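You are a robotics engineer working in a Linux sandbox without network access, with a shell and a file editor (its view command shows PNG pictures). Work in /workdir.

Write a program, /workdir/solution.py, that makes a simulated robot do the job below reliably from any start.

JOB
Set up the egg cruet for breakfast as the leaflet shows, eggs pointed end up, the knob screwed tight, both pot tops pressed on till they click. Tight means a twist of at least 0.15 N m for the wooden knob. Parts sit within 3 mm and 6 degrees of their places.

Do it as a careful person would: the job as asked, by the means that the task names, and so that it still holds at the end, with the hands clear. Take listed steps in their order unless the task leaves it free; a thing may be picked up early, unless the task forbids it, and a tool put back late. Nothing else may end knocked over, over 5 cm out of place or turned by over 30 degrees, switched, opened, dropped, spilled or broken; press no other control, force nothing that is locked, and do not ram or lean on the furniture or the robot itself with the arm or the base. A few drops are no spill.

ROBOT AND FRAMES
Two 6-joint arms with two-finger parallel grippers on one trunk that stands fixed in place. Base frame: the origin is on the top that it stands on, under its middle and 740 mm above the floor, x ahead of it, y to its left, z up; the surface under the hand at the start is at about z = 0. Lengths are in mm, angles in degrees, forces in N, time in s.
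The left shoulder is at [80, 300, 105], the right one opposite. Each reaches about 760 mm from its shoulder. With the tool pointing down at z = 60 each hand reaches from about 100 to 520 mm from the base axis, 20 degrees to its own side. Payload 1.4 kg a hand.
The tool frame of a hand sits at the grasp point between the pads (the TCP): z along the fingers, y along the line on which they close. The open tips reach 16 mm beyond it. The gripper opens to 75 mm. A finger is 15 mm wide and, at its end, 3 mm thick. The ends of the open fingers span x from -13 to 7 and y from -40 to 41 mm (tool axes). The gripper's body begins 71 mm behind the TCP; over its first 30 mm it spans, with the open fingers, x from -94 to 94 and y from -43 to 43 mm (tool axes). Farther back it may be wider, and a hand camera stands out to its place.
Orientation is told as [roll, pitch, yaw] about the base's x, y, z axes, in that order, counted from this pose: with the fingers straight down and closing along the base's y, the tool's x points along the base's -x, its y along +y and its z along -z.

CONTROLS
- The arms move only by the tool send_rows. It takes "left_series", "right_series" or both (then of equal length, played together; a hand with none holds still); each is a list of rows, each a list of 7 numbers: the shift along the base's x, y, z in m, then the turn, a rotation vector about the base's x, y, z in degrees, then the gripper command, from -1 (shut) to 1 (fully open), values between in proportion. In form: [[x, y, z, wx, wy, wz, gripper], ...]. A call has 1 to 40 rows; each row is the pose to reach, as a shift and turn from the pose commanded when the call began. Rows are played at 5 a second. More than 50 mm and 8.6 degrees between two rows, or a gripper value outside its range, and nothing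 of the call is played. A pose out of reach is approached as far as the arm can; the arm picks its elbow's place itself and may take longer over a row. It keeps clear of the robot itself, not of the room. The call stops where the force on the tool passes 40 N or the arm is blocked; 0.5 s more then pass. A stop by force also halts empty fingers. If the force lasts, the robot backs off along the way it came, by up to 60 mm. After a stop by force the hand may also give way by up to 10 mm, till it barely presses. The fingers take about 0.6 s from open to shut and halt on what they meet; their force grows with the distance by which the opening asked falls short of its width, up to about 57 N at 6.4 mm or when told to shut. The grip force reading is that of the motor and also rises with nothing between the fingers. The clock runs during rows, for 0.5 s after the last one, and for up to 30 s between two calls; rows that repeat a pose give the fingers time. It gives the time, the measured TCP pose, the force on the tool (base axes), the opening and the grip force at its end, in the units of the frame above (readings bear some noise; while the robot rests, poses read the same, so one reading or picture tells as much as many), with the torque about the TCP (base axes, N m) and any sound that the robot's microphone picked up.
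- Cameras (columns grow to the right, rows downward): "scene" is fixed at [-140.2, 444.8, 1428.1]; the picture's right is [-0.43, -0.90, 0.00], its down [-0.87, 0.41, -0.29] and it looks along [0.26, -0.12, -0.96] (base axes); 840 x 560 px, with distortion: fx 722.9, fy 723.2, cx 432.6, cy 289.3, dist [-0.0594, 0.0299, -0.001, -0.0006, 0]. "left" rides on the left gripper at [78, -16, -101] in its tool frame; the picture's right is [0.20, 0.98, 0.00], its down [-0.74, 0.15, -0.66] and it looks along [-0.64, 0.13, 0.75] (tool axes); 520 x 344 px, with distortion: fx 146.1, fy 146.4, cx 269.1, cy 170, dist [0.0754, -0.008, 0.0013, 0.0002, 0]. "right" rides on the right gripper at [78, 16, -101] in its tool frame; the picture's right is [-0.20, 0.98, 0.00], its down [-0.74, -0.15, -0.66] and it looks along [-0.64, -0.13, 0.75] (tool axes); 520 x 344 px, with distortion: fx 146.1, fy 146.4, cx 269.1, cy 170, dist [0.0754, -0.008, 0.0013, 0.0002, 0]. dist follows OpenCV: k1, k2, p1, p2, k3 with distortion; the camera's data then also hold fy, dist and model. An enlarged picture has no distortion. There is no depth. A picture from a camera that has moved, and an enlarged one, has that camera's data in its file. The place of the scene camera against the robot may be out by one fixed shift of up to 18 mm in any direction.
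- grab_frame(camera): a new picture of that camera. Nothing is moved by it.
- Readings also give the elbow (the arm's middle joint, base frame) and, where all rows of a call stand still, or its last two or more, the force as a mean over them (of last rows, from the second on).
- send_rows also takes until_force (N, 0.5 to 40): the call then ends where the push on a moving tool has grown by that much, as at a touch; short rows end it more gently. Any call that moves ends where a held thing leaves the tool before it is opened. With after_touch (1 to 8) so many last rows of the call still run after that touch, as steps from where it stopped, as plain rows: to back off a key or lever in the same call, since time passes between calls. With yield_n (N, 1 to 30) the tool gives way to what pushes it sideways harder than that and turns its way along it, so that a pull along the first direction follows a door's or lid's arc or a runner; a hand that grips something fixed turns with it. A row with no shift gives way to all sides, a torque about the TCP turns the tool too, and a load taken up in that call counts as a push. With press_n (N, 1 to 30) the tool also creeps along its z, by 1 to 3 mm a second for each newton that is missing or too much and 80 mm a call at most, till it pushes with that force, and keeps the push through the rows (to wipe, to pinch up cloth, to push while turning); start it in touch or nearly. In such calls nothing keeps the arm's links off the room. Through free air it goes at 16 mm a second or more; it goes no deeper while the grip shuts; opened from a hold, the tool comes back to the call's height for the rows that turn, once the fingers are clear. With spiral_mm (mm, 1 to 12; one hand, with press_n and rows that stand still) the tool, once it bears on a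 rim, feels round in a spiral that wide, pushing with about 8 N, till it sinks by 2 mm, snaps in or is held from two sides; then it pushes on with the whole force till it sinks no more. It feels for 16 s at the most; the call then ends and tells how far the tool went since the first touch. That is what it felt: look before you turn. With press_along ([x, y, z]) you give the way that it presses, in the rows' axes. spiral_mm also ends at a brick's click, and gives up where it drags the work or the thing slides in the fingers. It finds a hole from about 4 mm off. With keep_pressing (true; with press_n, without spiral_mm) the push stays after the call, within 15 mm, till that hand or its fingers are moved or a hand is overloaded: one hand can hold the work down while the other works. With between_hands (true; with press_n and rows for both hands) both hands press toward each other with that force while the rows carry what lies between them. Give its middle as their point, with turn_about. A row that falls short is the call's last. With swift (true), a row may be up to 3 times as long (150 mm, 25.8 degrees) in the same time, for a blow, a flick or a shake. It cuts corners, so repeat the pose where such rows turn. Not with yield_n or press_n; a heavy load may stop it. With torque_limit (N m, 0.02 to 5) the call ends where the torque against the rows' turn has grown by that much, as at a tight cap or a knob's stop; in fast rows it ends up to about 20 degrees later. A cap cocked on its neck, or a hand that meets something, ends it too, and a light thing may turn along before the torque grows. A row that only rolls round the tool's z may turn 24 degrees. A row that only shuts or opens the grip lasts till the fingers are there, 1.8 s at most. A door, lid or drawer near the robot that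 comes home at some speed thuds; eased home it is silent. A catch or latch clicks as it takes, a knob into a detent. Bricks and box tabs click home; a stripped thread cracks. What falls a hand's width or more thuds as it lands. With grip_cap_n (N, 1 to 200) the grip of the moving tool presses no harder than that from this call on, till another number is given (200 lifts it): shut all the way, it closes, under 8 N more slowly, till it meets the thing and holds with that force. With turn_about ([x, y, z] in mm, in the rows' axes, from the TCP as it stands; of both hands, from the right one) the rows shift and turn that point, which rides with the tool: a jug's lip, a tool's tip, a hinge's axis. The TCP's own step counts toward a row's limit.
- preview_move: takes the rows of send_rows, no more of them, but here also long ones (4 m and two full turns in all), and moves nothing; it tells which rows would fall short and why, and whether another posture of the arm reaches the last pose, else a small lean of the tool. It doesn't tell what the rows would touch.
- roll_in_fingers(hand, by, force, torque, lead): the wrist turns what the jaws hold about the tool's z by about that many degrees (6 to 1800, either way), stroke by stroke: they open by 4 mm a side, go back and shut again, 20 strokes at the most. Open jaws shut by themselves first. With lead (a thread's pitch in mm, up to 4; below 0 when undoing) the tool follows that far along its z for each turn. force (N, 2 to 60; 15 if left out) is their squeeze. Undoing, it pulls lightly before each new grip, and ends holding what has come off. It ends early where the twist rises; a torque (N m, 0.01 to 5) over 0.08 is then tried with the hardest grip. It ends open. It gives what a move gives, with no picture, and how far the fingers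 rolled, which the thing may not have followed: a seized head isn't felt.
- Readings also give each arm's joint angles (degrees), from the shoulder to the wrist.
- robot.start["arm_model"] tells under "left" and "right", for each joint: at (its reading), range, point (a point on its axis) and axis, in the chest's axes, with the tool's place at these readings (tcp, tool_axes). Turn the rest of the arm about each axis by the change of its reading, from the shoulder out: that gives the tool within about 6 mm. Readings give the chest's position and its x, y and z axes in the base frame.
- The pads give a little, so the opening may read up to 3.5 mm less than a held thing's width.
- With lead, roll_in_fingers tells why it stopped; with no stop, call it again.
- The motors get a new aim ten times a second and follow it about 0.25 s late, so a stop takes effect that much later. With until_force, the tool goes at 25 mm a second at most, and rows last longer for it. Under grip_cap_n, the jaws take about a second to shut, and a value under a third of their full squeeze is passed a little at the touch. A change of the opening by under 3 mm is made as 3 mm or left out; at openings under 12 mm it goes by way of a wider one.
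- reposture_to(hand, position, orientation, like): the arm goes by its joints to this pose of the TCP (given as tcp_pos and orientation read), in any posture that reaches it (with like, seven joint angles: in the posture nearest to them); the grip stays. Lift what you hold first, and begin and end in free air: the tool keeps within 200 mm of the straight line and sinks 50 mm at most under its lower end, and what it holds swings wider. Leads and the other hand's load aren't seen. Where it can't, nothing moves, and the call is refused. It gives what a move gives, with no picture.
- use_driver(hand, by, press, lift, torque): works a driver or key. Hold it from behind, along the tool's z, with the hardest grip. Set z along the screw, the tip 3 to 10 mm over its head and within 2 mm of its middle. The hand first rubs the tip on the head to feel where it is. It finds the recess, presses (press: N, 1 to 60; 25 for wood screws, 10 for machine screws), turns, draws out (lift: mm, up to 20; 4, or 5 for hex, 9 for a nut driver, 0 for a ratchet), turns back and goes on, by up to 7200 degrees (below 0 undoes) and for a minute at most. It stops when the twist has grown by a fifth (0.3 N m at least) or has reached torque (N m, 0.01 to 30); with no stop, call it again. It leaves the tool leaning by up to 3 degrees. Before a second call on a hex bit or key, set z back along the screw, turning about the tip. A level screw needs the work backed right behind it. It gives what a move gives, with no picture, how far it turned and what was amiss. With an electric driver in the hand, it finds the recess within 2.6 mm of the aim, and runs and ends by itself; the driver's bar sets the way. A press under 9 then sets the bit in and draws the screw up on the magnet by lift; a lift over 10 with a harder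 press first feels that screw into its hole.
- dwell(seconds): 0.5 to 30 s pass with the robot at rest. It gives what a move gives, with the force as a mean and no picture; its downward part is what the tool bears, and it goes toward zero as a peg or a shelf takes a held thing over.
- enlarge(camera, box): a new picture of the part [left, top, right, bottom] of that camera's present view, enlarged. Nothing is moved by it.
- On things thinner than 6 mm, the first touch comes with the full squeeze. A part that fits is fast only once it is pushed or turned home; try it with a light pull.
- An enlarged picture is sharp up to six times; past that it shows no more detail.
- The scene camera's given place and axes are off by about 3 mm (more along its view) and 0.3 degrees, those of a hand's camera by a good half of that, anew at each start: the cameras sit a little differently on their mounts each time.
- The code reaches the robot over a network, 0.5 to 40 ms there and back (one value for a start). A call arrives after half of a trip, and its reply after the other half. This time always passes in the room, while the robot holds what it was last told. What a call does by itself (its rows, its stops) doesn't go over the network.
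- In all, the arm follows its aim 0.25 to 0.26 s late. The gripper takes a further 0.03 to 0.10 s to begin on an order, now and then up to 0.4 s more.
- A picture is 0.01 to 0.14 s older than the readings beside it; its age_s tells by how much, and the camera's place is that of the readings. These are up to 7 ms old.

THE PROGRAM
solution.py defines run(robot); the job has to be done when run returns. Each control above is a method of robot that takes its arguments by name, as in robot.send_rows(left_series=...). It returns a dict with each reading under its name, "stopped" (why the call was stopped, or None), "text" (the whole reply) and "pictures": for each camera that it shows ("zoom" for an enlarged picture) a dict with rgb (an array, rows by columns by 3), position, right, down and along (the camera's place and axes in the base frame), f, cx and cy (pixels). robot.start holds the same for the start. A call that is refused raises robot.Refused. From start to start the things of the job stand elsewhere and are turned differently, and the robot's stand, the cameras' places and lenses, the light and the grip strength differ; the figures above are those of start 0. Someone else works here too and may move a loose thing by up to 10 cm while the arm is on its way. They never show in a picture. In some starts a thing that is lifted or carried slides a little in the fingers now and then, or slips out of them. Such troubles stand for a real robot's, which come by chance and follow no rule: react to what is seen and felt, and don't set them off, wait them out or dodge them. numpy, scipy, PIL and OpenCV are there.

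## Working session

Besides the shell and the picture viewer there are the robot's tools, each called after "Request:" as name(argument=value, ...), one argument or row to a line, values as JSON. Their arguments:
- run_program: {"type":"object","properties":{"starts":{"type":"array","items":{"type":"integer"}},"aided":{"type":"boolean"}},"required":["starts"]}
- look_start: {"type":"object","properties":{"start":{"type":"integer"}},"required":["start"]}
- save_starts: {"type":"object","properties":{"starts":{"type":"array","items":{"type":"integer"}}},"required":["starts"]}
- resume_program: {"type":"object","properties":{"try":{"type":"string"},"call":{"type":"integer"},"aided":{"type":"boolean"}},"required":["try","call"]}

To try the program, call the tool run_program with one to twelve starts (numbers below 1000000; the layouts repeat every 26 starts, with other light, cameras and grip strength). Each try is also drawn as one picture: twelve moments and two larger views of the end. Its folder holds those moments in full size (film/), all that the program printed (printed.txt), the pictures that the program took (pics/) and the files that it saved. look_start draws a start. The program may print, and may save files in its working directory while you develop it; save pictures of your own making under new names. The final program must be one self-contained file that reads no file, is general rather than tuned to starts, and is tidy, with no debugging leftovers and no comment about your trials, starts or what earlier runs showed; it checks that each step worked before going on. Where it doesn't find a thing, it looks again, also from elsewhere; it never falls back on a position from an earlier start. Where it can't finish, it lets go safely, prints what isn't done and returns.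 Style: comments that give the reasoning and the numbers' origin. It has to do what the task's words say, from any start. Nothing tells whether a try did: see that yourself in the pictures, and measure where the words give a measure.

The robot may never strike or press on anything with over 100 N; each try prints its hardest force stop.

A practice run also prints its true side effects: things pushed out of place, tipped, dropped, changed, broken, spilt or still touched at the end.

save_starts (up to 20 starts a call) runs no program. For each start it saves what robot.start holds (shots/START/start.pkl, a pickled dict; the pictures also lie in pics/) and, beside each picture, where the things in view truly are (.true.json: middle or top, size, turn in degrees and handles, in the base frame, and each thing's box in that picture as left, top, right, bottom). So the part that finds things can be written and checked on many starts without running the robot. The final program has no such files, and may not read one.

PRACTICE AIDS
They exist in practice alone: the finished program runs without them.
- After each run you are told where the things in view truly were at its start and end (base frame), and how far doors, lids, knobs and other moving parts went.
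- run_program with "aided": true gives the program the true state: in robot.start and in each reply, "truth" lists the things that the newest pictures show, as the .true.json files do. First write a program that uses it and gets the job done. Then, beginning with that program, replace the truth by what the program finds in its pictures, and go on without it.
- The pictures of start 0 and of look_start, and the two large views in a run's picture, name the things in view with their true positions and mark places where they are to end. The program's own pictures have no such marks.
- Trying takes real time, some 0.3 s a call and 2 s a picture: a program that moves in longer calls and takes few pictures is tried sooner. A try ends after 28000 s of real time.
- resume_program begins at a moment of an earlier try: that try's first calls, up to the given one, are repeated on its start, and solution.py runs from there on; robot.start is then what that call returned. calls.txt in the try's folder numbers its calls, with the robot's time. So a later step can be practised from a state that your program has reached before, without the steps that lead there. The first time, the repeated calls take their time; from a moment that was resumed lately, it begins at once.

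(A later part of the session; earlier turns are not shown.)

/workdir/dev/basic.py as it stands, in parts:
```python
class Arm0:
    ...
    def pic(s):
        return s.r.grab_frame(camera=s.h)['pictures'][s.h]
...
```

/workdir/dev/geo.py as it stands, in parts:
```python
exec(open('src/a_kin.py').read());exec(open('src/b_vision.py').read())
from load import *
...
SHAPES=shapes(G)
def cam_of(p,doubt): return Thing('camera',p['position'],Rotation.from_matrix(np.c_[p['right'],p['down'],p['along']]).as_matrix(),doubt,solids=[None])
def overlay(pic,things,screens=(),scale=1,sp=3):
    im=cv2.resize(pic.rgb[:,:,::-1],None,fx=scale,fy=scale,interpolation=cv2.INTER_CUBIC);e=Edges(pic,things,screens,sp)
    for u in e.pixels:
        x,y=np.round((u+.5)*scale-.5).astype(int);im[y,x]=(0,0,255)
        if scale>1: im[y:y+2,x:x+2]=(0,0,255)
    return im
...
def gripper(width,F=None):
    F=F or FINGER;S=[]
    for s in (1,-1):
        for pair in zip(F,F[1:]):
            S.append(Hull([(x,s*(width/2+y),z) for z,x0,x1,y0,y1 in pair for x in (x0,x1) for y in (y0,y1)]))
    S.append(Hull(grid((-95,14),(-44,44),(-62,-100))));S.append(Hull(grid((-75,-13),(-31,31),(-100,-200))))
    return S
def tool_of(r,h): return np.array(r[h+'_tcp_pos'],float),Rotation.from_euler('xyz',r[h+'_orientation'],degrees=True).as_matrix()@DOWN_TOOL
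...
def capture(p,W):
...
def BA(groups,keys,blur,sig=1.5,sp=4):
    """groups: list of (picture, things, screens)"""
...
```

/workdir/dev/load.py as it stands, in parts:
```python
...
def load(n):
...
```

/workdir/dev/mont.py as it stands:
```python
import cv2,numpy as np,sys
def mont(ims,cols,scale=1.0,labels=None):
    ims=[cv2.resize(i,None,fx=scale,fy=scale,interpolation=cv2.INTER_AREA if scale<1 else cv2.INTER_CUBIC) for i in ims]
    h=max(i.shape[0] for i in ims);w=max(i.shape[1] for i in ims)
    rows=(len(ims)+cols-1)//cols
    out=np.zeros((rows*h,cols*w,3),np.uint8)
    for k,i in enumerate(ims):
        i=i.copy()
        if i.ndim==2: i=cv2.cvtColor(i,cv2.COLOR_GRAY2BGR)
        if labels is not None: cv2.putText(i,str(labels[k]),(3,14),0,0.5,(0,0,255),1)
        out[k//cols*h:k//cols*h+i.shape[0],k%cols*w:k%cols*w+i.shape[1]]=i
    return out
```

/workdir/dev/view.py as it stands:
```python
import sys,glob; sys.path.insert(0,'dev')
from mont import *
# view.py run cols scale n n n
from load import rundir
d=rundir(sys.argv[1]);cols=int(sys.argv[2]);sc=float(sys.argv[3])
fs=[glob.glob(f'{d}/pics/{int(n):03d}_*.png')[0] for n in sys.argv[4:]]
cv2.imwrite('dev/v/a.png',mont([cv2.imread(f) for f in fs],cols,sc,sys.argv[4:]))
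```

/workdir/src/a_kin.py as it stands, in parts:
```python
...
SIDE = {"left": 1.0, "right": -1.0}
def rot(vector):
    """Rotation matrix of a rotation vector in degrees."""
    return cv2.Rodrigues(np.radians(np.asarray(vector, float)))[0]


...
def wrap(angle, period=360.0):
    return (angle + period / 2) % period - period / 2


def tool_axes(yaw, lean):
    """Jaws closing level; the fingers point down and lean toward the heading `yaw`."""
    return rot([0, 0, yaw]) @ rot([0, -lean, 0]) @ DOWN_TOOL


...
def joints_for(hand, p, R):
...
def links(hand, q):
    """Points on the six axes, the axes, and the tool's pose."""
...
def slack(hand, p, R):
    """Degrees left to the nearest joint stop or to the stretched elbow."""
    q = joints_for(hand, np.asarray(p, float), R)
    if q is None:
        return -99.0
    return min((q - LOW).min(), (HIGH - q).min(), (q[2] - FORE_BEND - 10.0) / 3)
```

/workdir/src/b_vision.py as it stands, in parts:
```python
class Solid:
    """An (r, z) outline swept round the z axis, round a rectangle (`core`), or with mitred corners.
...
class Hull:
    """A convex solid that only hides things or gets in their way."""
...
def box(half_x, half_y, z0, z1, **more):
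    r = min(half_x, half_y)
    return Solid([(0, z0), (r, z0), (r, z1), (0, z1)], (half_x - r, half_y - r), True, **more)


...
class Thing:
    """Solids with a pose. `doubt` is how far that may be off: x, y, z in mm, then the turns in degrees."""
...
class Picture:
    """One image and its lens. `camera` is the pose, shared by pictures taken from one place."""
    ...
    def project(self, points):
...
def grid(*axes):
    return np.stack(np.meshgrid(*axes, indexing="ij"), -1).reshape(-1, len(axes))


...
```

Request:
run_program(
  starts=[16],
  aided=true,
)

```text
start 16: the program ran to its end; ended at 62 s after 258 calls; force stops 0; side effects: none; picture: runs/009_start16/film.png
truly, at the start (base frame, mm): cruet base middle [332.0, 21.0, 63.0], turned -87.0 degrees; column middle [433.0, 232.0, 45.0], turned -87.0 degrees; teal egg cup middle [234.0, 405.0, 27.0], turned 40.0 degrees; boiled egg middle [329.0, 396.0, 32.0], turned -87.0 degrees; teal egg cup middle [238.0, 321.0, 27.0], turned 4.0 degrees; boiled egg middle [334.0, 311.0, 32.0], turned -87.0 degrees; teal egg cup middle [244.0, 221.0, 27.0], turned -87.0 degrees; boiled egg middle [424.0, 401.0, 32.0], turned -87.0 degrees; teal egg cup middle [338.0, 226.0, 27.0], turned -87.0 degrees; boiled egg middle [428.0, 317.0, 32.0], turned -87.0 degrees; salt pot middle [350.0, -298.0, 31.0], turned -90.0 degrees; pepper pot middle [350.0, -364.0, 31.0], turned -90.0 degrees; spoon gallery middle [335.0, -205.0, 13.0], turned -78.0 degrees; egg spoon middle [440.0, -198.0, 61.0], turned -90.0 degrees; egg spoon middle [440.0, -248.0, 61.0], turned -90.0 degrees; egg spoon middle [440.0, -298.0, 61.0], turned -90.0 degrees
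truly, at the end (base frame, mm): cruet base middle [332.0, 21.0, 63.0], turned -87.0 degrees; column middle [433.0, 232.0, 45.0], turned -87.0 degrees; teal egg cup middle [234.0, 405.0, 27.0], turned 40.0 degrees; boiled egg middle [329.0, 396.0, 32.0], turned -87.0 degrees; teal egg cup middle [244.0, 221.0, 27.0], turned -87.0 degrees; boiled egg middle [424.0, 401.0, 32.0], turned -87.0 degrees; teal egg cup middle [338.0, 226.0, 27.0], turned -87.0 degrees; boiled egg middle [428.0, 317.0, 32.0], turned -87.0 degrees; salt pot middle [350.0, -298.0, 31.0], turned -90.0 degrees; pepper pot middle [350.0, -364.0, 31.0], turned -90.0 degrees; spoon gallery middle [335.0, -205.0, 13.0], turned -78.0 degrees; egg spoon middle [440.0, -198.0, 61.0], turned -90.0 degrees; egg spoon middle [440.0, -248.0, 61.0], turned -90.0 degrees; egg spoon middle [440.0, -298.0, 61.0], turned -90.0 degrees; egg spoon middle [440.0, -348.0, 61.0], turned -90.0 degrees; silver pot top middle [245.0, -364.0, 14.0], turned -90.0 degrees
```

```bash
cd /workdir; python3 - <<'E'
import sys;sys.path.insert(0,'dev')
exec(open('dev/geo.py').read())
O=pickle.load(open('runs/009_start16/pre.pkl','rb'));J=np.array([60,300,0.])
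print(O[2][5][:200])
for i,(kind,z,l,y,ps,t) in enumerate(O):
    m=re.search(r'row (\d+): ([^;]*)',t)
    if i<24 or kind=='mast':
        if m:
            p=ps[int(m[1])-1];R=tool_axes(y,l);q=joints_for('left',p,R)
            print(kind,z,l,y,p-J*(kind=='own'),'first' if m[1]=='1' else '',m[2][-12:],'cam',(p+R@[78,-16,-101]-J).round(),q.round())
        else: print(kind,z,l,y,'free to',ps[-1]-J*(kind=='own'))
L,P=load(9);print([(k,P[k]['cam'],P[k]['tag']) for k in P])
E
```

```text
left hand would fall short: row 23, 24, 25, 26, 27, 28, 29, 30, 31, 32, 33, 34, 35, 36, 37, 38, 39, 40 (row 23: the arm would meet the robot's body; short by 5.0 mm and 0.0 degrees; no clear posture r
own 20 -40 0 [80.  0. 20.]  robot's body cam [ 85. -16. 148.] [  0.  16. 134.  70.  -0.   0.]
own 20 -20 0 [120.   0.  20.]  robot's body cam [ 81. -16. 142.] [  0.   3. 134.  63.  -0.   0.]
own 20 0 0 [160.   0.  20.]  robot's body cam [ 82. -16. 121.] [  0. -10. 138.  52.  -0.   0.]
own 20 20 0 [195.   0.  20.]  robot's body cam [ 87. -16.  88.] [  0. -23. 147.  36.  -0.   0.]
own 20 40 0 [185.   0.  20.]  robot's body cam [ 60. -16.  47.] [  0. -51. 164.  27.  -0.   0.]
own 20 60 0 free to [260.   0.  20.]
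own 60 -40 0 [75.  0. 60.]  robot's body cam [ 80. -16. 188.] [  0.   9. 131.  80.  -0.   0.]
own 60 -20 0 [100.   0.  60.]  robot's body cam [ 61. -16. 182.] [  0.  -6. 133.  74.  -0.   0.]
own 60 0 0 [140.   0.  60.]  robot's body cam [ 62. -16. 161.] [  0. -18. 135.  63.  -0.   0.]
own 60 20 0 [190.   0.  60.]  robot's body cam [ 82. -16. 128.] [  0. -27. 140.  47.  -0.   0.]
own 60 40 0 [210.   0.  60.]  robot's body cam [ 85. -16.  87.] [  0. -44. 153.  31.  -0.   0.]
own 60 60 0 [190.   0.  60.]  robot's body cam [ 64. -16.  43.] [  0. -80. 168.  31.  -0.   0.]
own 120 0 0 [ 75.   0. 120.]  robot's body cam [ -3. -16. 221.] [  0. -35. 130.  85.  -0.   0.]
own 120 20 0 [115.   0. 120.]  robot's body cam [  7. -16. 188.] [  0. -45. 133.  72.  -0.   0.]
own 120 40 0 [195.   0. 120.]  robot's body cam [ 70. -16. 147.] [  0. -47. 140.  47.  -0.   0.]
own 120 60 0 [215.   0. 120.]  robot's body cam [ 89. -16. 103.] [  0. -64. 155.  29.  -0.   0.]
own 200 20 0 free to [115.   0. 200.]
own 200 40 0 free to [ 75.   0. 200.]
own 200 60 0 free to [125.   0. 200.]
own 46.625698794904295 -13.658429941517053 72.27192033668447 [115.     0.    46.63]  robot's body cam [114. -54. 163.] [ 29. -19. 142.  67.  -9.  42.]
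own 22.868231898913567 18.01055522639367 52.568921166712755 [125.     0.    22.87]  robot's body cam [ 74. -93.  95.] [ -4. -38. 152.  55.  15.  55.]
own 36.30615027132448 -39.20960413002784 -51.757045381611235 [90.    0.   36.31]  robot's body cam [ 80. -13. 164.] [-32.  10. 136.  72.  12. -16.]
own 102.04062208258296 14.03789459194494 -80.4856794397727 [110.     0.   102.04]  robot's body cam [ 78.  96. 181.] [ -1. -38. 134.  82. -14. -79.]
own 70.56831071267021 25.27621635032463 -17.759525147870605 [190.     0.    70.57]  robot's body cam [ 77.  19. 129.] [  3. -32. 141.  48.  -9. -19.]
mast 20 0 -90 [100.   0.  20.]  robot's body cam [  24. -222.  121.] [-83.  20. 105.  55.  -0.  -7.]
mast 20 0 -150 [140.   0.  20.]  robot's body cam [ 140. -247.  121.] [-83.  16. 111.  53.  -0. -67.]
mast 20 30 -90 [100.   0.  20.]  robot's body cam [  24. -182.   68.] [-81.  -5. 136.  19.  -4.  -8.]
mast 20 30 -150 [80.  0. 20.]  robot's body cam [ 114. -227.   68.] [-78.   5. 124.  40. -28. -69.]
mast 60 0 -90 [90.  0. 60.]  robot's body cam [  14. -222.  161.] [-85.  18.  99.  63.  -0.  -5.]
mast 60 0 -150 [120.   0.  60.]  robot's body cam [ 120. -247.  161.] [-86.  13. 105.  62.  -0. -64.]
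mast 60 30 -90 [90.  0. 60.]  robot's body cam [  14. -182.  108.] [-83.  -9. 130.  29.  -3.  -6.]
mast 60 30 -150 [70.  0. 60.]  robot's body cam [ 104. -227.  108.] [-80.   1. 119.  49. -28. -67.]
mast 120 0 -90 [ 55.   0. 120.]  robot's body cam [ -21. -222.  221.] [-91.  16.  88.  77.  -0.   1.]
mast 120 0 -150 [100.   0. 120.]  robot's body cam [ 100. -247.  221.] [-90.  11.  94.  75.  -0. -60.]
mast 120 30 -90 [ 55.   0. 120.]  robot's body cam [ -21. -182.  168.] [-91. -12. 119.  43.   1.   1.]
mast 120 30 -150 [ 40.   0. 120.]  robot's body cam [  74. -227.  168.] [-86.  -3. 109.  59. -27. -61.]
mast 200 30 -90 [ 25.   0. 200.]  robot's body cam [ -51. -182.  248.] [-98.  -9.  98.  61.   4.   7.]
mast 200 30 -150 [ 15.   0. 200.]  robot's body cam [  49. -227.  248.] [-91.  -1.  90.  75. -25. -55.]
[('scene', 'scene', ''), ('right', 'right', ''), ('left', 'left', ''), (219, 'left', ''), (220, 'left', ''), (221, 'left', ''), (224, 'left', ''), (225, 'left', ''), (232, 'left', 'grip'), (233, 'right', 'grip'), (234, 'left', 'grip'), (235, 'right', 'grip'), (239, 'left', 'grip'), (240, 'right', 'grip'), (241, 'left', 'grip'), (242, 'right', 'grip'), (245, 'left', 'grip'), (246, 'right', 'grip'), (247, 'left', 'grip'), (248, 'right', 'grip'), (252, 'left', 'grip'), (253, 'right', 'grip'), (254, 'left', 'grip'), (255, 'right', 'grip'), (258, 'left', 'grip'), (259, 'right', 'grip'), (260, 'left', 'grip'), (261, 'right', 'grip'), (265, 'left', 'grip'), (266, 'right', 'grip'), (267, 'left', 'grip'), (268, 'right', 'grip')]
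```

```bash
cd /workdir; python3 - <<'E'
import sys;sys.path.insert(0,'dev')
exec(open('dev/geo.py').read())
O=pickle.load(open('runs/009_start16/pre.pkl','rb'));J=np.array([60,300,0.])
B=[];F=[]
for i,(kind,z,l,y,ps,t) in enumerate(O):
    if kind!='own': continue
    m=re.search(r'row (\d+): ([^;]*)',t);R=tool_axes(y,l)
    if m and 'body' not in m[2]: print(z,l,y,m[0]);continue
    p=ps[int(m[1])-1] if m else ps[-1];P=links('left',joints_for('left',p,R))[0]
    (B if m else F).append((p,R,P[1],P[2],(z,l,y)))
def d(S,c):
    o=[]
    for p,R,a,b,_ in S:
        x=p+R@c;t=np.clip((x-a)@(b-a)/264**2,0,1);o.append(np.linalg.norm(x-a-t*(b-a)))
    return np.array(o)
r=optimize.least_squares(lambda v:d(B,v[:3])-v[3],[78,-16,-101,60],loss='soft_l1');print(r.x,len(B),len(F))
for c in (r.x[:3],[78,-16,-101]):
    print(np.percentile(d(B,c),[0,5,25,50,75,95,100]),np.sort(d(F,c))[:8])
x=d(B,r.x[:3])
for i in np.argsort(-x)[:6]: print(x[i].round(),B[i][0]-J,np.round(B[i][4]))
E
rm -f dev/v/a.png; python3 dev/view.py 9 3 1 220 221 225 234 241 247 254 260 267
```

```text
[ -6.38  -2.57 -76.97 109.56] 152 44
[ 73.95  87.75 103.09 109.65 118.24 146.59 155.05] [ 93.51  94.34  94.35  98.38 100.66 105.21 109.29 110.58]
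[ 49.48  52.58  67.14  89.37 125.08 157.24 189.46] [53.03 56.13 64.11 68.19 71.27 74.19 78.13 78.69]
155.0 [195.   0.  20.] [20 20  0]
155.0 [195.     0.    16.25] [16. 20. -2.]
153.0 [190.     0.    44.38] [ 44.  18. -15.]
153.0 [190.   0.  60.] [60 20  0]
152.0 [195.   0. 120.] [120  40   0]
148.0 [190.     0.    70.57] [ 71.  25. -18.]
```

View /workdir/dev/v/a.png

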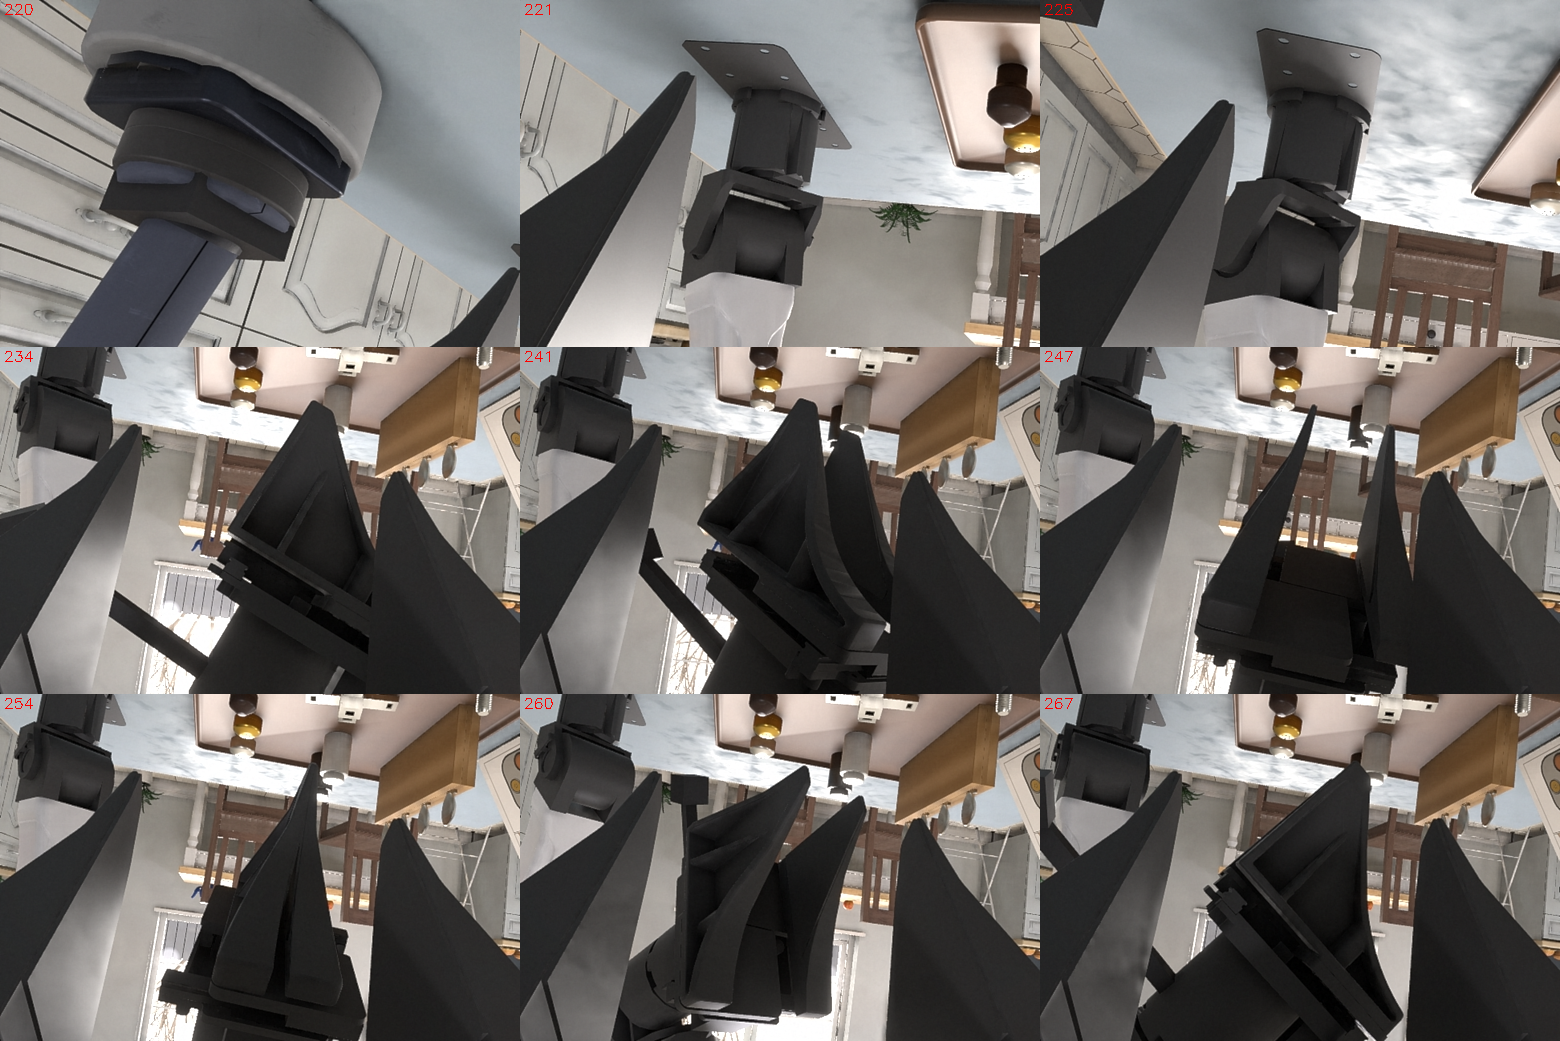

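```bash
cd /workdir; python3 - <<'E'
import sys;sys.path.insert(0,'dev')
exec(open('dev/geo.py').read())
O=pickle.load(open('runs/009_start16/pre.pkl','rb'));J=np.array([60,300,0.])
B=[];F=[];M=[]
for i,(kind,z,l,y,ps,t) in enumerate(O):
    m=re.search(r'row (\d+): ([^;]*)',t);R=tool_axes(y,l)
    p=ps[int(m[1])-1] if m else ps[-1];P=links('left',joints_for('left',p,R))[0]
    (M if kind!='own' else B if m else F).append((p,R,P[1],P[2],(z,l,y)))
def arr(S): return [np.array([s[i] for s in S]) for i in range(4)]
def g(S,v):
    p,R,a,b=S;o=[]
    for k,c in enumerate((np.array([78,-16,-101]),np.array([v[0],0,v[1]]),np.array([v[2],0,v[3]]))):
        x=p+R@c;t=np.clip(((x-a)*(b-a)).sum(1)/264**2,0,1)[:,None]
        o+=[np.linalg.norm(x-a,axis=1)-v[4+k],np.linalg.norm(x-a-t*(b-a),axis=1)-v[7+k],np.linalg.norm(x-J-[0,0,v[13]],axis=1)-v[10+k]]
    return np.array(o)
Ba,Fa=arr(B),arr(F);best=None;rng=np.random.default_rng(0)
for k in range(60):
    r=optimize.least_squares(lambda v:np.r_[g(Ba,v).min(0),np.minimum(g(Fa,v).min(0),0)],np.array([0,-20,-40,-100,65,70,90,50,50,70,60,60,80,60])+rng.normal(0,18,14),loss='soft_l1',f_scale=3)
    if best is None or r.cost<best.cost: best=r
v=best.x;print(v,best.cost);print(np.percentile(g(Ba,v).min(0),[0,5,25,50,75,95,100]),np.bincount(g(Ba,v).argmin(0)),g(Fa,v).min())
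for p,R,a,b,c in M: print(c,p,[np.round(np.hypot(*(p+R@x)[:2])) for x in ([0,40,0],[0,-40,0],[-95,-60,-65],[-95,60,-65])])
for s in range(26):
    T=json.load(open(f'shots/{s}/pics/000_scene.true.json'))['things'];b=[t for t in T if 'base' in t['name']][0]
    r=lambda c,sg:np.hypot(c[0]-60,c[1]-300*sg);a=lambda c,sg:np.degrees(np.arctan2(c[1]-300*sg,c[0]-60))
    cu=[r(t['centre'],1) for t in T if 'cup' in t['name']]
    print(s,b['centre'][:2],b['yaw'],'rL %d rR %d relyaw L %d R %d'%(r(b['centre'],1),r(b['centre'],-1),wrap(b['yaw']-a(b['centre'],1),90),wrap(b['yaw']-a(b['centre'],-1),90)),'cups',np.round(cu))
E
```

```text
[-29.73  19.49 -33.55 -57.2   66.43  95.44  77.26  53.02  32.37  67.76  80.19  42.58 130.71  87.13] 1209.7116136462323
[-17.25  -9.11  -2.45   0.04   3.73   8.79  18.48] [25 13 12 25  0  0  0  0 77] -9.465236581277068
(20, 0, -90) [100   0  20] [np.float64(140.0), np.float64(60.0), np.float64(103.0), np.float64(186.0)]
(20, 0, -150) [140   0  20] [np.float64(164.0), np.float64(125.0), np.float64(28.0), np.float64(133.0)]
(20, 30, -90) [100   0  20] [np.float64(140.0), np.float64(60.0), np.float64(64.0), np.float64(168.0)]
(20, 30, -150) [80  0 20] [np.float64(106.0), np.float64(69.0), np.float64(28.0), np.float64(102.0)]
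(60, 0, -90) [90  0 60] [np.float64(130.0), np.float64(50.0), np.float64(100.0), np.float64(178.0)]
(60, 0, -150) [120   0  60] [np.float64(144.0), np.float64(106.0), np.float64(9.0), np.float64(120.0)]
(60, 30, -90) [90  0 60] [np.float64(130.0), np.float64(50.0), np.float64(58.0), np.float64(158.0)]
(60, 30, -150) [70  0 60] [np.float64(96.0), np.float64(61.0), np.float64(27.0), np.float64(96.0)]
(120, 0, -90) [ 55   0 120] [np.float64(95.0), np.float64(15.0), np.float64(95.0), np.float64(149.0)]
(120, 0, -150) [100   0 120] [np.float64(125.0), np.float64(87.0), np.float64(13.0), np.float64(110.0)]
(120, 30, -90) [ 55   0 120] [np.float64(95.0), np.float64(15.0), np.float64(50.0), np.float64(125.0)]
(120, 30, -150) [ 40   0 120] [np.float64(69.0), np.float64(40.0), np.float64(43.0), np.float64(81.0)]
(200, 30, -90) [ 25   0 200] [np.float64(65.0), np.float64(15.0), np.float64(61.0), np.float64(99.0)]
(200, 30, -150) [ 15   0 200] [np.float64(49.0), np.float64(35.0), np.float64(64.0), np.float64(77.0)]
0 [337.0, 216.0] -90.0 rL 289 rR 585 relyaw L 16 R 28 cups [321. 197. 219. 305.]
1 [368.0, 221.0] -93.0 rL 317 rR 605 relyaw L 11 R 27 cups [285. 213. 217. 301.]
2 [299.0, 152.0] -174.0 rL 281 rR 511 relyaw L 37 R 33 cups [157. 180. 177. 271.]
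3 [340.0, -87.0] -91.0 rL 477 rR 351 relyaw L -36 R -38 cups [167. 162. 253. 328.]
4 [258.0, -142.0] 173.0 rL 484 rR 253 relyaw L -31 R 44 cups [137. 220. 331. 391.]
5 [363.0, 68.0] 80.0 rL 381 rR 476 relyaw L 27 R 29 cups [201. 224. 182. 276.]
6 [266.0, 90.0] 6.0 rL 294 rR 441 relyaw L -38 R 33 cups [141. 158. 253.]
7 [370.0, 119.0] -105.0 rL 358 rR 521 relyaw L 15 R 21 cups [167. 229. 181. 276.]
8 [343.0, 218.0] -88.0 rL 294 rR 590 relyaw L 18 R 30 cups [234. 163. 217. 301.]
9 [338.0, 208.0] -86.0 rL 292 rR 579 relyaw L 22 R 32 cups [228. 174. 223. 309.]
10 [335.0, 119.0] -97.0 rL 329 rR 501 relyaw L 26 R 26 cups [238. 275. 276.]
11 [360.0, 114.0] -80.0 rL 352 rR 511 relyaw L 41 R -44 cups [171. 230. 181. 276.]
12 [348.0, 218.0] -76.0 rL 299 rR 592 relyaw L 29 R 43 cups [352. 178. 217. 301.]
13 [361.0, 204.0] -6.0 rL 315 rR 587 relyaw L 11 R 24 cups [353. 192. 224. 305.]
14 [328.0, 221.0] -86.0 rL 279 rR 585 relyaw L 20 R 31 cups [408. 185. 227. 311.]
15 [281.0, -159.0] -1.0 rL 509 rR 262 relyaw L -26 R -33 cups [184. 237. 347. 403.]
16 [332.0, 21.0] -87.0 rL 389 rR 420 relyaw L -41 R 43 cups [203. 179. 200. 288.]
17 [327.0, 125.0] -91.0 rL 319 rR 501 relyaw L 32 R 31 cups [169. 256. 193. 288.]
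18 [315.0, 217.0] -90.0 rL 268 rR 576 relyaw L 18 R 26 cups [317. 163. 222. 303.]
19 [322.0, 122.0] -88.0 rL 316 rR 496 relyaw L 36 R 33 cups [225. 234. 181. 276.]
20 [276.0, -167.0] -178.0 rL 514 rR 253 relyaw L -22 R -29 cups [123. 260. 331. 391.]
21 [315.0, 121.0] 178.0 rL 311 rR 492 relyaw L 33 R 29 cups [157. 244. 276.]
22 [365.0, 27.0] -91.0 rL 409 rR 447 relyaw L 40 R 42 cups [165. 158. 179. 267.]
23 [300.0, 159.0] -87.0 rL 278 rR 517 relyaw L 33 R 30 cups [284. 189. 151. 241.]
24 [333.0, 109.0] -88.0 rL 333 rR 491 relyaw L 36 R 35 cups [196. 166. 260.]
25 [352.0, 158.0] 97.0 rL 324 rR 543 relyaw L 32 R 39 cups [252. 201. 145. 233.]
```

```bash
cd /workdir; python3 - <<'E'
exec(open('src/a_kin.py').read())
J=np.array([60,300,0.])
for z in (195,140):
 for tau in (0,5,10) if z>150 else (0,):
  for r in (230,280,330,380,430,480,530,580):
    o=[]
    for y in range(0,121,15):
        s=[(slack('left',J+[r+90*np.sin(np.radians(tau)),0,z],rot([0,-tau,0])@tool_axes(y,l)),l) for l in range(-40,91,5)]
        ok=[l for a,l in s if a>2]
        o.append('%3d..%-3d'%(ok[0],ok[-1]) if ok else '  (%3d) '%max(s)[0])
    print(z,tau,r,' '.join(o))
E
```

```text
195 0 230  10..90   10..90   10..90   10..85   15..55    ( -1)    ( -3)    ( -1)  -40..-25
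195 0 280  10..90   10..90   10..90   10..90   15..75    (  0)    ( -3)    (  0)  -40..-15
195 0 330  10..90   10..90   15..90   15..90   20..85    (  0)    ( -5)  -40..-35 -40..-15
195 0 380  15..90   15..90   15..90   20..90   25..90    ( -2)    (-11)    (  1)  -40..-15
195 0 430  20..90   20..90   20..90   25..90   35..90    ( -7)    (-99)    ( -2)  -40..-25
195 0 480  30..90   30..90   30..90   35..90   45..90    (-99)    (-99)    (-99)  -40..-30
195 0 530  40..90   40..90   40..90   50..90   60..90    (-99)    (-99)    (-99)    (  1) 
195 0 580  50..90   50..90   50..90   60..90   75..90    (-99)    (-99)    (-99)    (-99) 
195 5 230   5..90    5..90    5..90    5..80    5..60    5..30    (  0)  -30..-10 -40..-5 
195 5 280   5..90    5..90    5..90    5..90    5..75    5..45    (  1)  -40..-5  -40..0  
195 5 330   5..90    5..90    5..90   10..90   10..80   10..50    (  0)  -40..-5  -40..-5 
195 5 380  10..90   10..90   10..90   15..90   15..90   30..55    ( -4)  -40..-15 -40..-5 
195 5 430  15..90   15..90   20..90   20..90   25..90    (  0)    (-22)  -40..-35 -40..-15
195 5 480  25..90   25..90   25..90   30..90   40..90    (-14)    (-99)    ( -6)  -40..-25
195 5 530  35..90   35..90   40..90   45..90   55..90    (-99)    (-99)    (-99)  -40..-35
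195 5 580  45..90   45..90   50..90   55..90   70..90    (-99)    (-99)    (-99)    (-99) 
195 10 230   0..85    0..85    0..85   -5..80   -5..65  -10..40  -20..20  -40..10  -40..5  
195 10 280   0..90    0..90    0..90    0..85   -5..75  -10..55  -30..25  -40..10  -40..5  
195 10 330   5..90    5..90    0..90    0..90    0..80   -5..60  -30..25  -40..10  -40..5  
195 10 380   5..90    5..90    5..90    5..90    5..85    5..65  -10..10  -40..5   -40..0  
195 10 430  15..90   15..90   15..90   15..90   15..85   25..65    ( -6)  -40..-10 -40..-5 
195 10 480  20..90   20..90   25..90   25..90   30..90    (  0)    (-99)  -40..-40 -40..-15
195 10 530  30..90   30..90   35..90   40..90   50..90    (-99)    (-99)    (-99)  -40..-30
195 10 580  40..90   40..90   45..90   50..90   70..90    (-99)    (-99)    (-99)    (-99) 
140 0 230  -5..80   -5..85   -5..85  -10..85  -15..70  -20..50  -35..30  -40..15  -40..5  
140 0 280  -5..85   -5..85   -5..90   -5..90  -10..80  -20..60  -40..30  -40..15  -40..5  
140 0 330   0..90    0..90    0..90    0..90   -5..85  -10..65  -35..30  -40..15  -40..5  
140 0 380   5..90    5..90    5..90    5..90    5..90    5..65  -20..15  -40..5   -40..0  
140 0 430  10..90   10..90   10..90   15..90   15..90   25..65    ( -5)  -40..-10 -40..-5 
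140 0 480  20..90   20..90   20..90   25..90   30..90    (  0)    (-99)  -40..-40 -40..-15
140 0 530  30..90   30..90   35..90   40..90   50..90    (-99)    (-99)    (-99)  -40..-30
140 0 580  40..90   40..90   45..90   50..90   65..90    (-99)    (-99)    (-99)    (-99) 
```

```bash
cd /workdir; mkdir -p dev/old; cp src/a_kin.py src/b_vision.py dev/old/; sed -i "s#src/a_kin.py#dev/old/a_kin.py#; s#src/b_vision.py#dev/old/b_vision.py#" dev/geo.py
python3 - <<'E'
import sys;sys.path.insert(0,'dev')
exec(open('dev/geo.py').read())
WW,CC,cams=pickle.load(open('dev/ba.pkl','rb'));W=WW['7']
for t in W: t.solids=SHAPES[t.kind]
print([(t.kind,*np.round([*t.p,t.yaw],1).tolist()) for t in W])
L,P=load(9)
cal={'left':[-6.28,1.27,-4.93,0.95,0.27,-0.81,-0.92,-2.57,0.57,-0.82,1.91,1.78,0.24,0.14,-0.09,0.28,-0.46],'right':[-11.69,6.12,0.44,0.3,0.25,-0.27,-2.37,-2.03,4.43,-1.78,-0.69,-1.26,0.05,0.08,-0.02,0.15,-0.29]}
def true(r,h):
    c=np.array(cal[h]);_,_,p,R=links(h,joints_for(h,*tool_of(r,h))+c[3:9]);o=np.array([60,300*SIDE[h],105]);T=rot([c[15],c[16],0]);return o+T@(p-o)+c[:3],T@R
c=capture(P[232],W);print(c.score);ims=[]
for k in (234,241,247,254,260,267):
    p,R=true(P[k]['read'],'right');pic=Picture(P[k],c);im=cv2.resize(((pic.rgb[:,:,::-1]/255)**.55*255).astype(np.uint8),None,fx=2,fy=2)
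    for s in gripper(P[k]['read']['right_width'])+[Hull(grid((66,90),(4,28),(-89,-113)))]:
        for u in pic.project(s.points@R.T+p): cv2.circle(im,tuple(np.round(u*2+.5).astype(int).tolist()),2,(0,0,255),-1)
    ims.append(im[::-1,::-1][:620,240:860])
cv2.imwrite('dev/v/a.png',mont(ims,3,.8))
E
```

```text
[('base', 331.8, 21.0, 0.0, -86.9), ('column', 433.1, 231.7, 4.0, -87.0), ('ltray', 333.8, 311.0, 0.0, 3.3), ('cup', 233.9, 404.5, 4.0, 40.0), ('egg', 329.1, 396.2, 4.0, -87.0), ('nest', 328.9, 395.9, 4.0, -87.0), ('cup', 237.9, 320.8, 4.0, 4.0), ('egg', 333.8, 311.2, 4.0, -87.0), ('nest', 333.7, 311.1, 4.0, -87.0), ('cup', 243.6, 220.9, 4.0, -87.0), ('egg', 423.9, 401.4, 4.0, -87.0), ('nest', 423.7, 401.3, 4.0, -87.0), ('cup', 338.4, 226.2, 4.0, -87.0), ('egg', 428.4, 316.6, 4.0, -87.0), ('nest', 428.4, 316.4, 4.0, -87.0), ('pot', 350.0, -297.8, 4.0, -90.0), ('rtray', 335.1, -272.2, -0.0, -0.1), ('block', 439.9, -272.6, -0.0, -0.0), ('spoon', 439.2, -197.7, -0.0, -0.0), ('spoon', 439.3, -247.8, -0.0, -0.0), ('spoon', 439.3, -297.8, -0.0, -0.0), ('spoon', 439.2, -347.8, -0.0, -0.0), ('leaflet', 515.2, -75.9, 0.0, 1.0), ('pot', 350.0, -363.8, 4.0, -90.0), ('gallery', 334.9, -204.7, 4.0, -78.1), ('knob', 234.9, -212.6, 4.0, -0.0), ('top', 245.0, -297.7, 4.0, -0.0), ('top', 244.9, -363.8, 4.0, -0.0)]
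0.4588782693953895
```

View /workdir/dev/v/a.png

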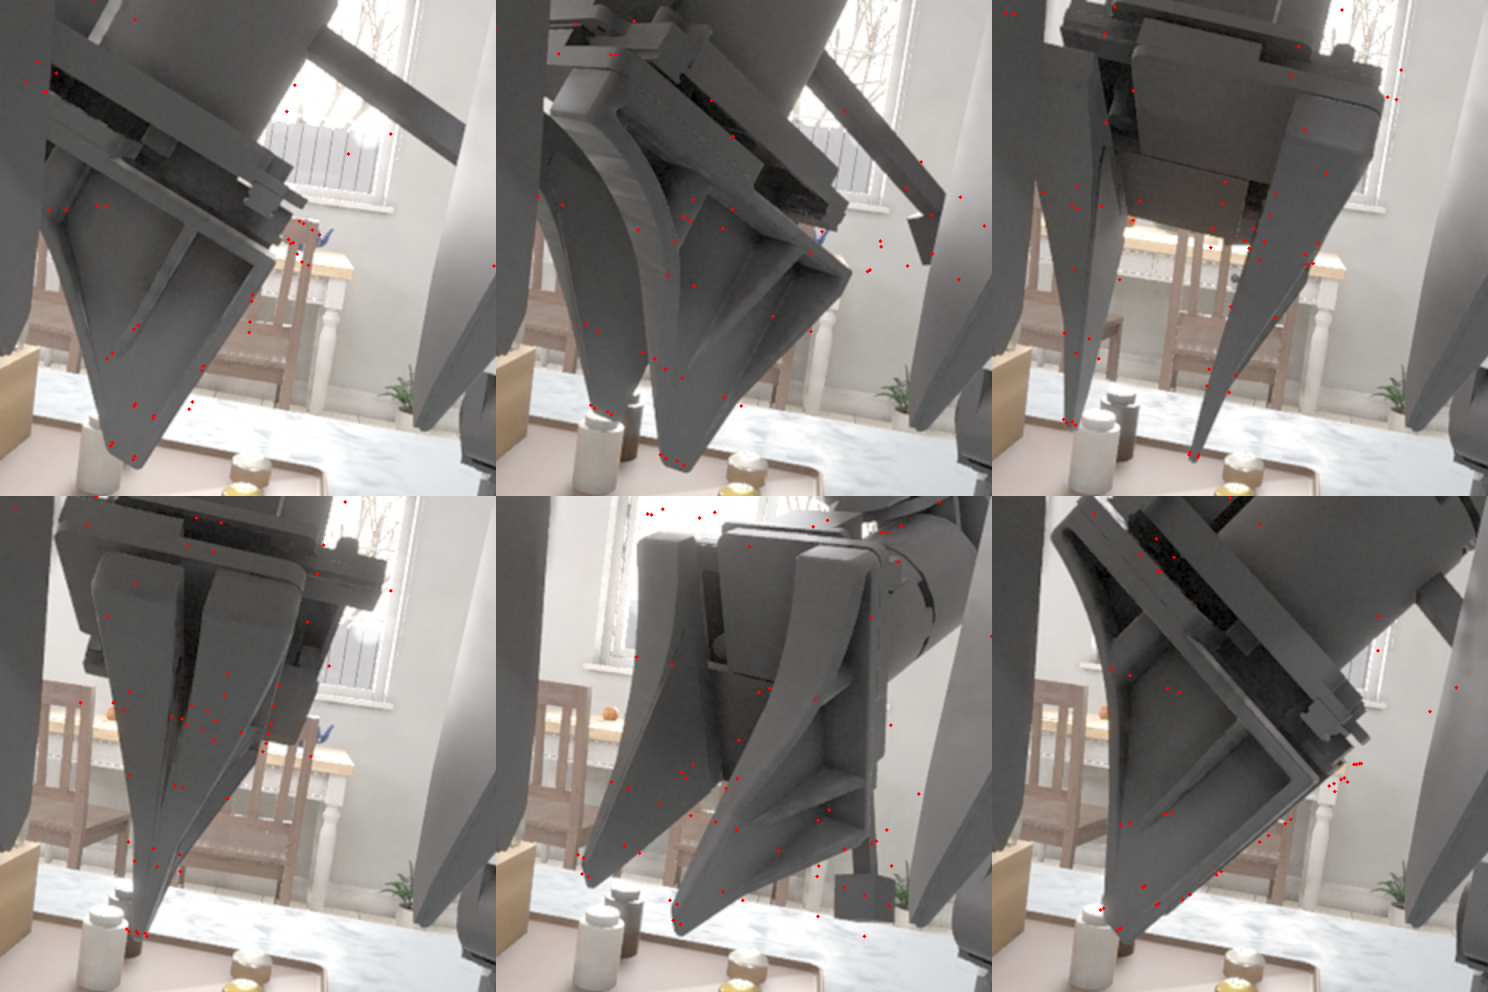

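```bash
cd /workdir; cat > dev/t9.py <<'E'
import sys;sys.path.insert(0,'dev')
exec(open('dev/geo.py').read())
G=dict(z=16.,r0=1.2,r1=7.,w0=4.5,w1=22.,x0=-1.,x1=-15.,y0=0.,y1=1.)
def shapes(G):
    g=type('g',(),G);sx=(g.w1-g.w0)/(g.r1-g.r0);h=g.z+25
    return {s:[Solid([(0,-h),(g.r1,-h),(g.r0,0),(0,0)],(g.w0/sx-g.r0,0),True,at=(g.x0,s*g.y0+s*g.r0,g.z),axes=np.array([[sx,0,(g.x0-g.x1)/h],[0,1,s*(g.y0+g.r0-g.y1-g.r1)/h],[0,0,1]]),crease=179)] for s in (1,-1)}
SHAPES=shapes(G);groups=[];C={}
def add(p,r,h,key):
    tp,tR=tool_of(r,h);c=cam_of(p,(1.3,1.3,1.3,.12,.12,.12));c.p=(c.p-tp)@tR;c.R=tR.T@c.R;c.p0=c.p;c.R0=c.R;c=C.setdefault(key,c)
    groups.append((Picture(p,c),[Thing(s,[0,s*r[h+'_width']/2,0]) for s in (1,-1)],[Thing('x',solids=[box(40,70,-40,-22,at=(-30,0,0))])]))
for s in range(26):
    r=pickle.load(open(f'shots/{s}/start.pkl','rb'))
    for h in SIDE: add(r['pictures'][h],r,h,(s,h))
n=len(groups)
for run in (7,9):
    L,P=load(run)
    for k,p in P.items():
        if p['tag']=='grip' and p['cam']=='right' and 'zoom' in p['file']: add(p,p['read'],'right',(16,'right'))
for b in (3,2,1.5,1,1,.7,.7,.5,.5):
    BA(groups,list(G),(b,),sig=2,sp=2)
    m=np.mean([c.p-c.p0 for c in C.values()],0)
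    for c in C.values(): c.p=c.p-m*[1,0,1];c.R=c.R0
    G['z']-=m[2];G['x0']-=m[0];G['x1']-=m[0]
print({k:round(v,2) for k,v in G.items()});D=np.array([c.p-c.p0 for c in C.values()]);print(D[::2].mean(0),D[1::2].mean(0),D.std(0),C[16,'right'].p-C[16,'right'].p0,C[16,'left'].p-C[16,'left'].p0)
ims=[]
for g in groups[n+1:n+3]+groups[n+5:n+7]:
    g[0].rgb=((g[0].rgb/255)**.6*255).astype(np.uint8);ims.append(overlay(*g,sp=4))
cv2.imwrite('dev/v/a.png',mont(ims,2,1.3))
E
rm -f dev/v/a.png; python3 dev/t9.py
```

```text
3 0.753
2 0.811
1.5 0.809
1 0.707
1 0.726
0.7 0.739
0.7 0.725
0.5 0.707
0.5 0.691
{'z': np.float64(12.54), 'r0': 1.09, 'r1': 3.82, 'w0': 5.26, 'w1': 24.61, 'x0': np.float64(1.94), 'x1': np.float64(-16.36), 'y0': -0.5, 'y1': 0.76}
[-0.22  0.19  1.31] [ 0.22 -0.48 -1.31] [1.8  1.11 2.01] [-1.85 -1.03 -1.12] [-0.09  1.1   3.37]
```

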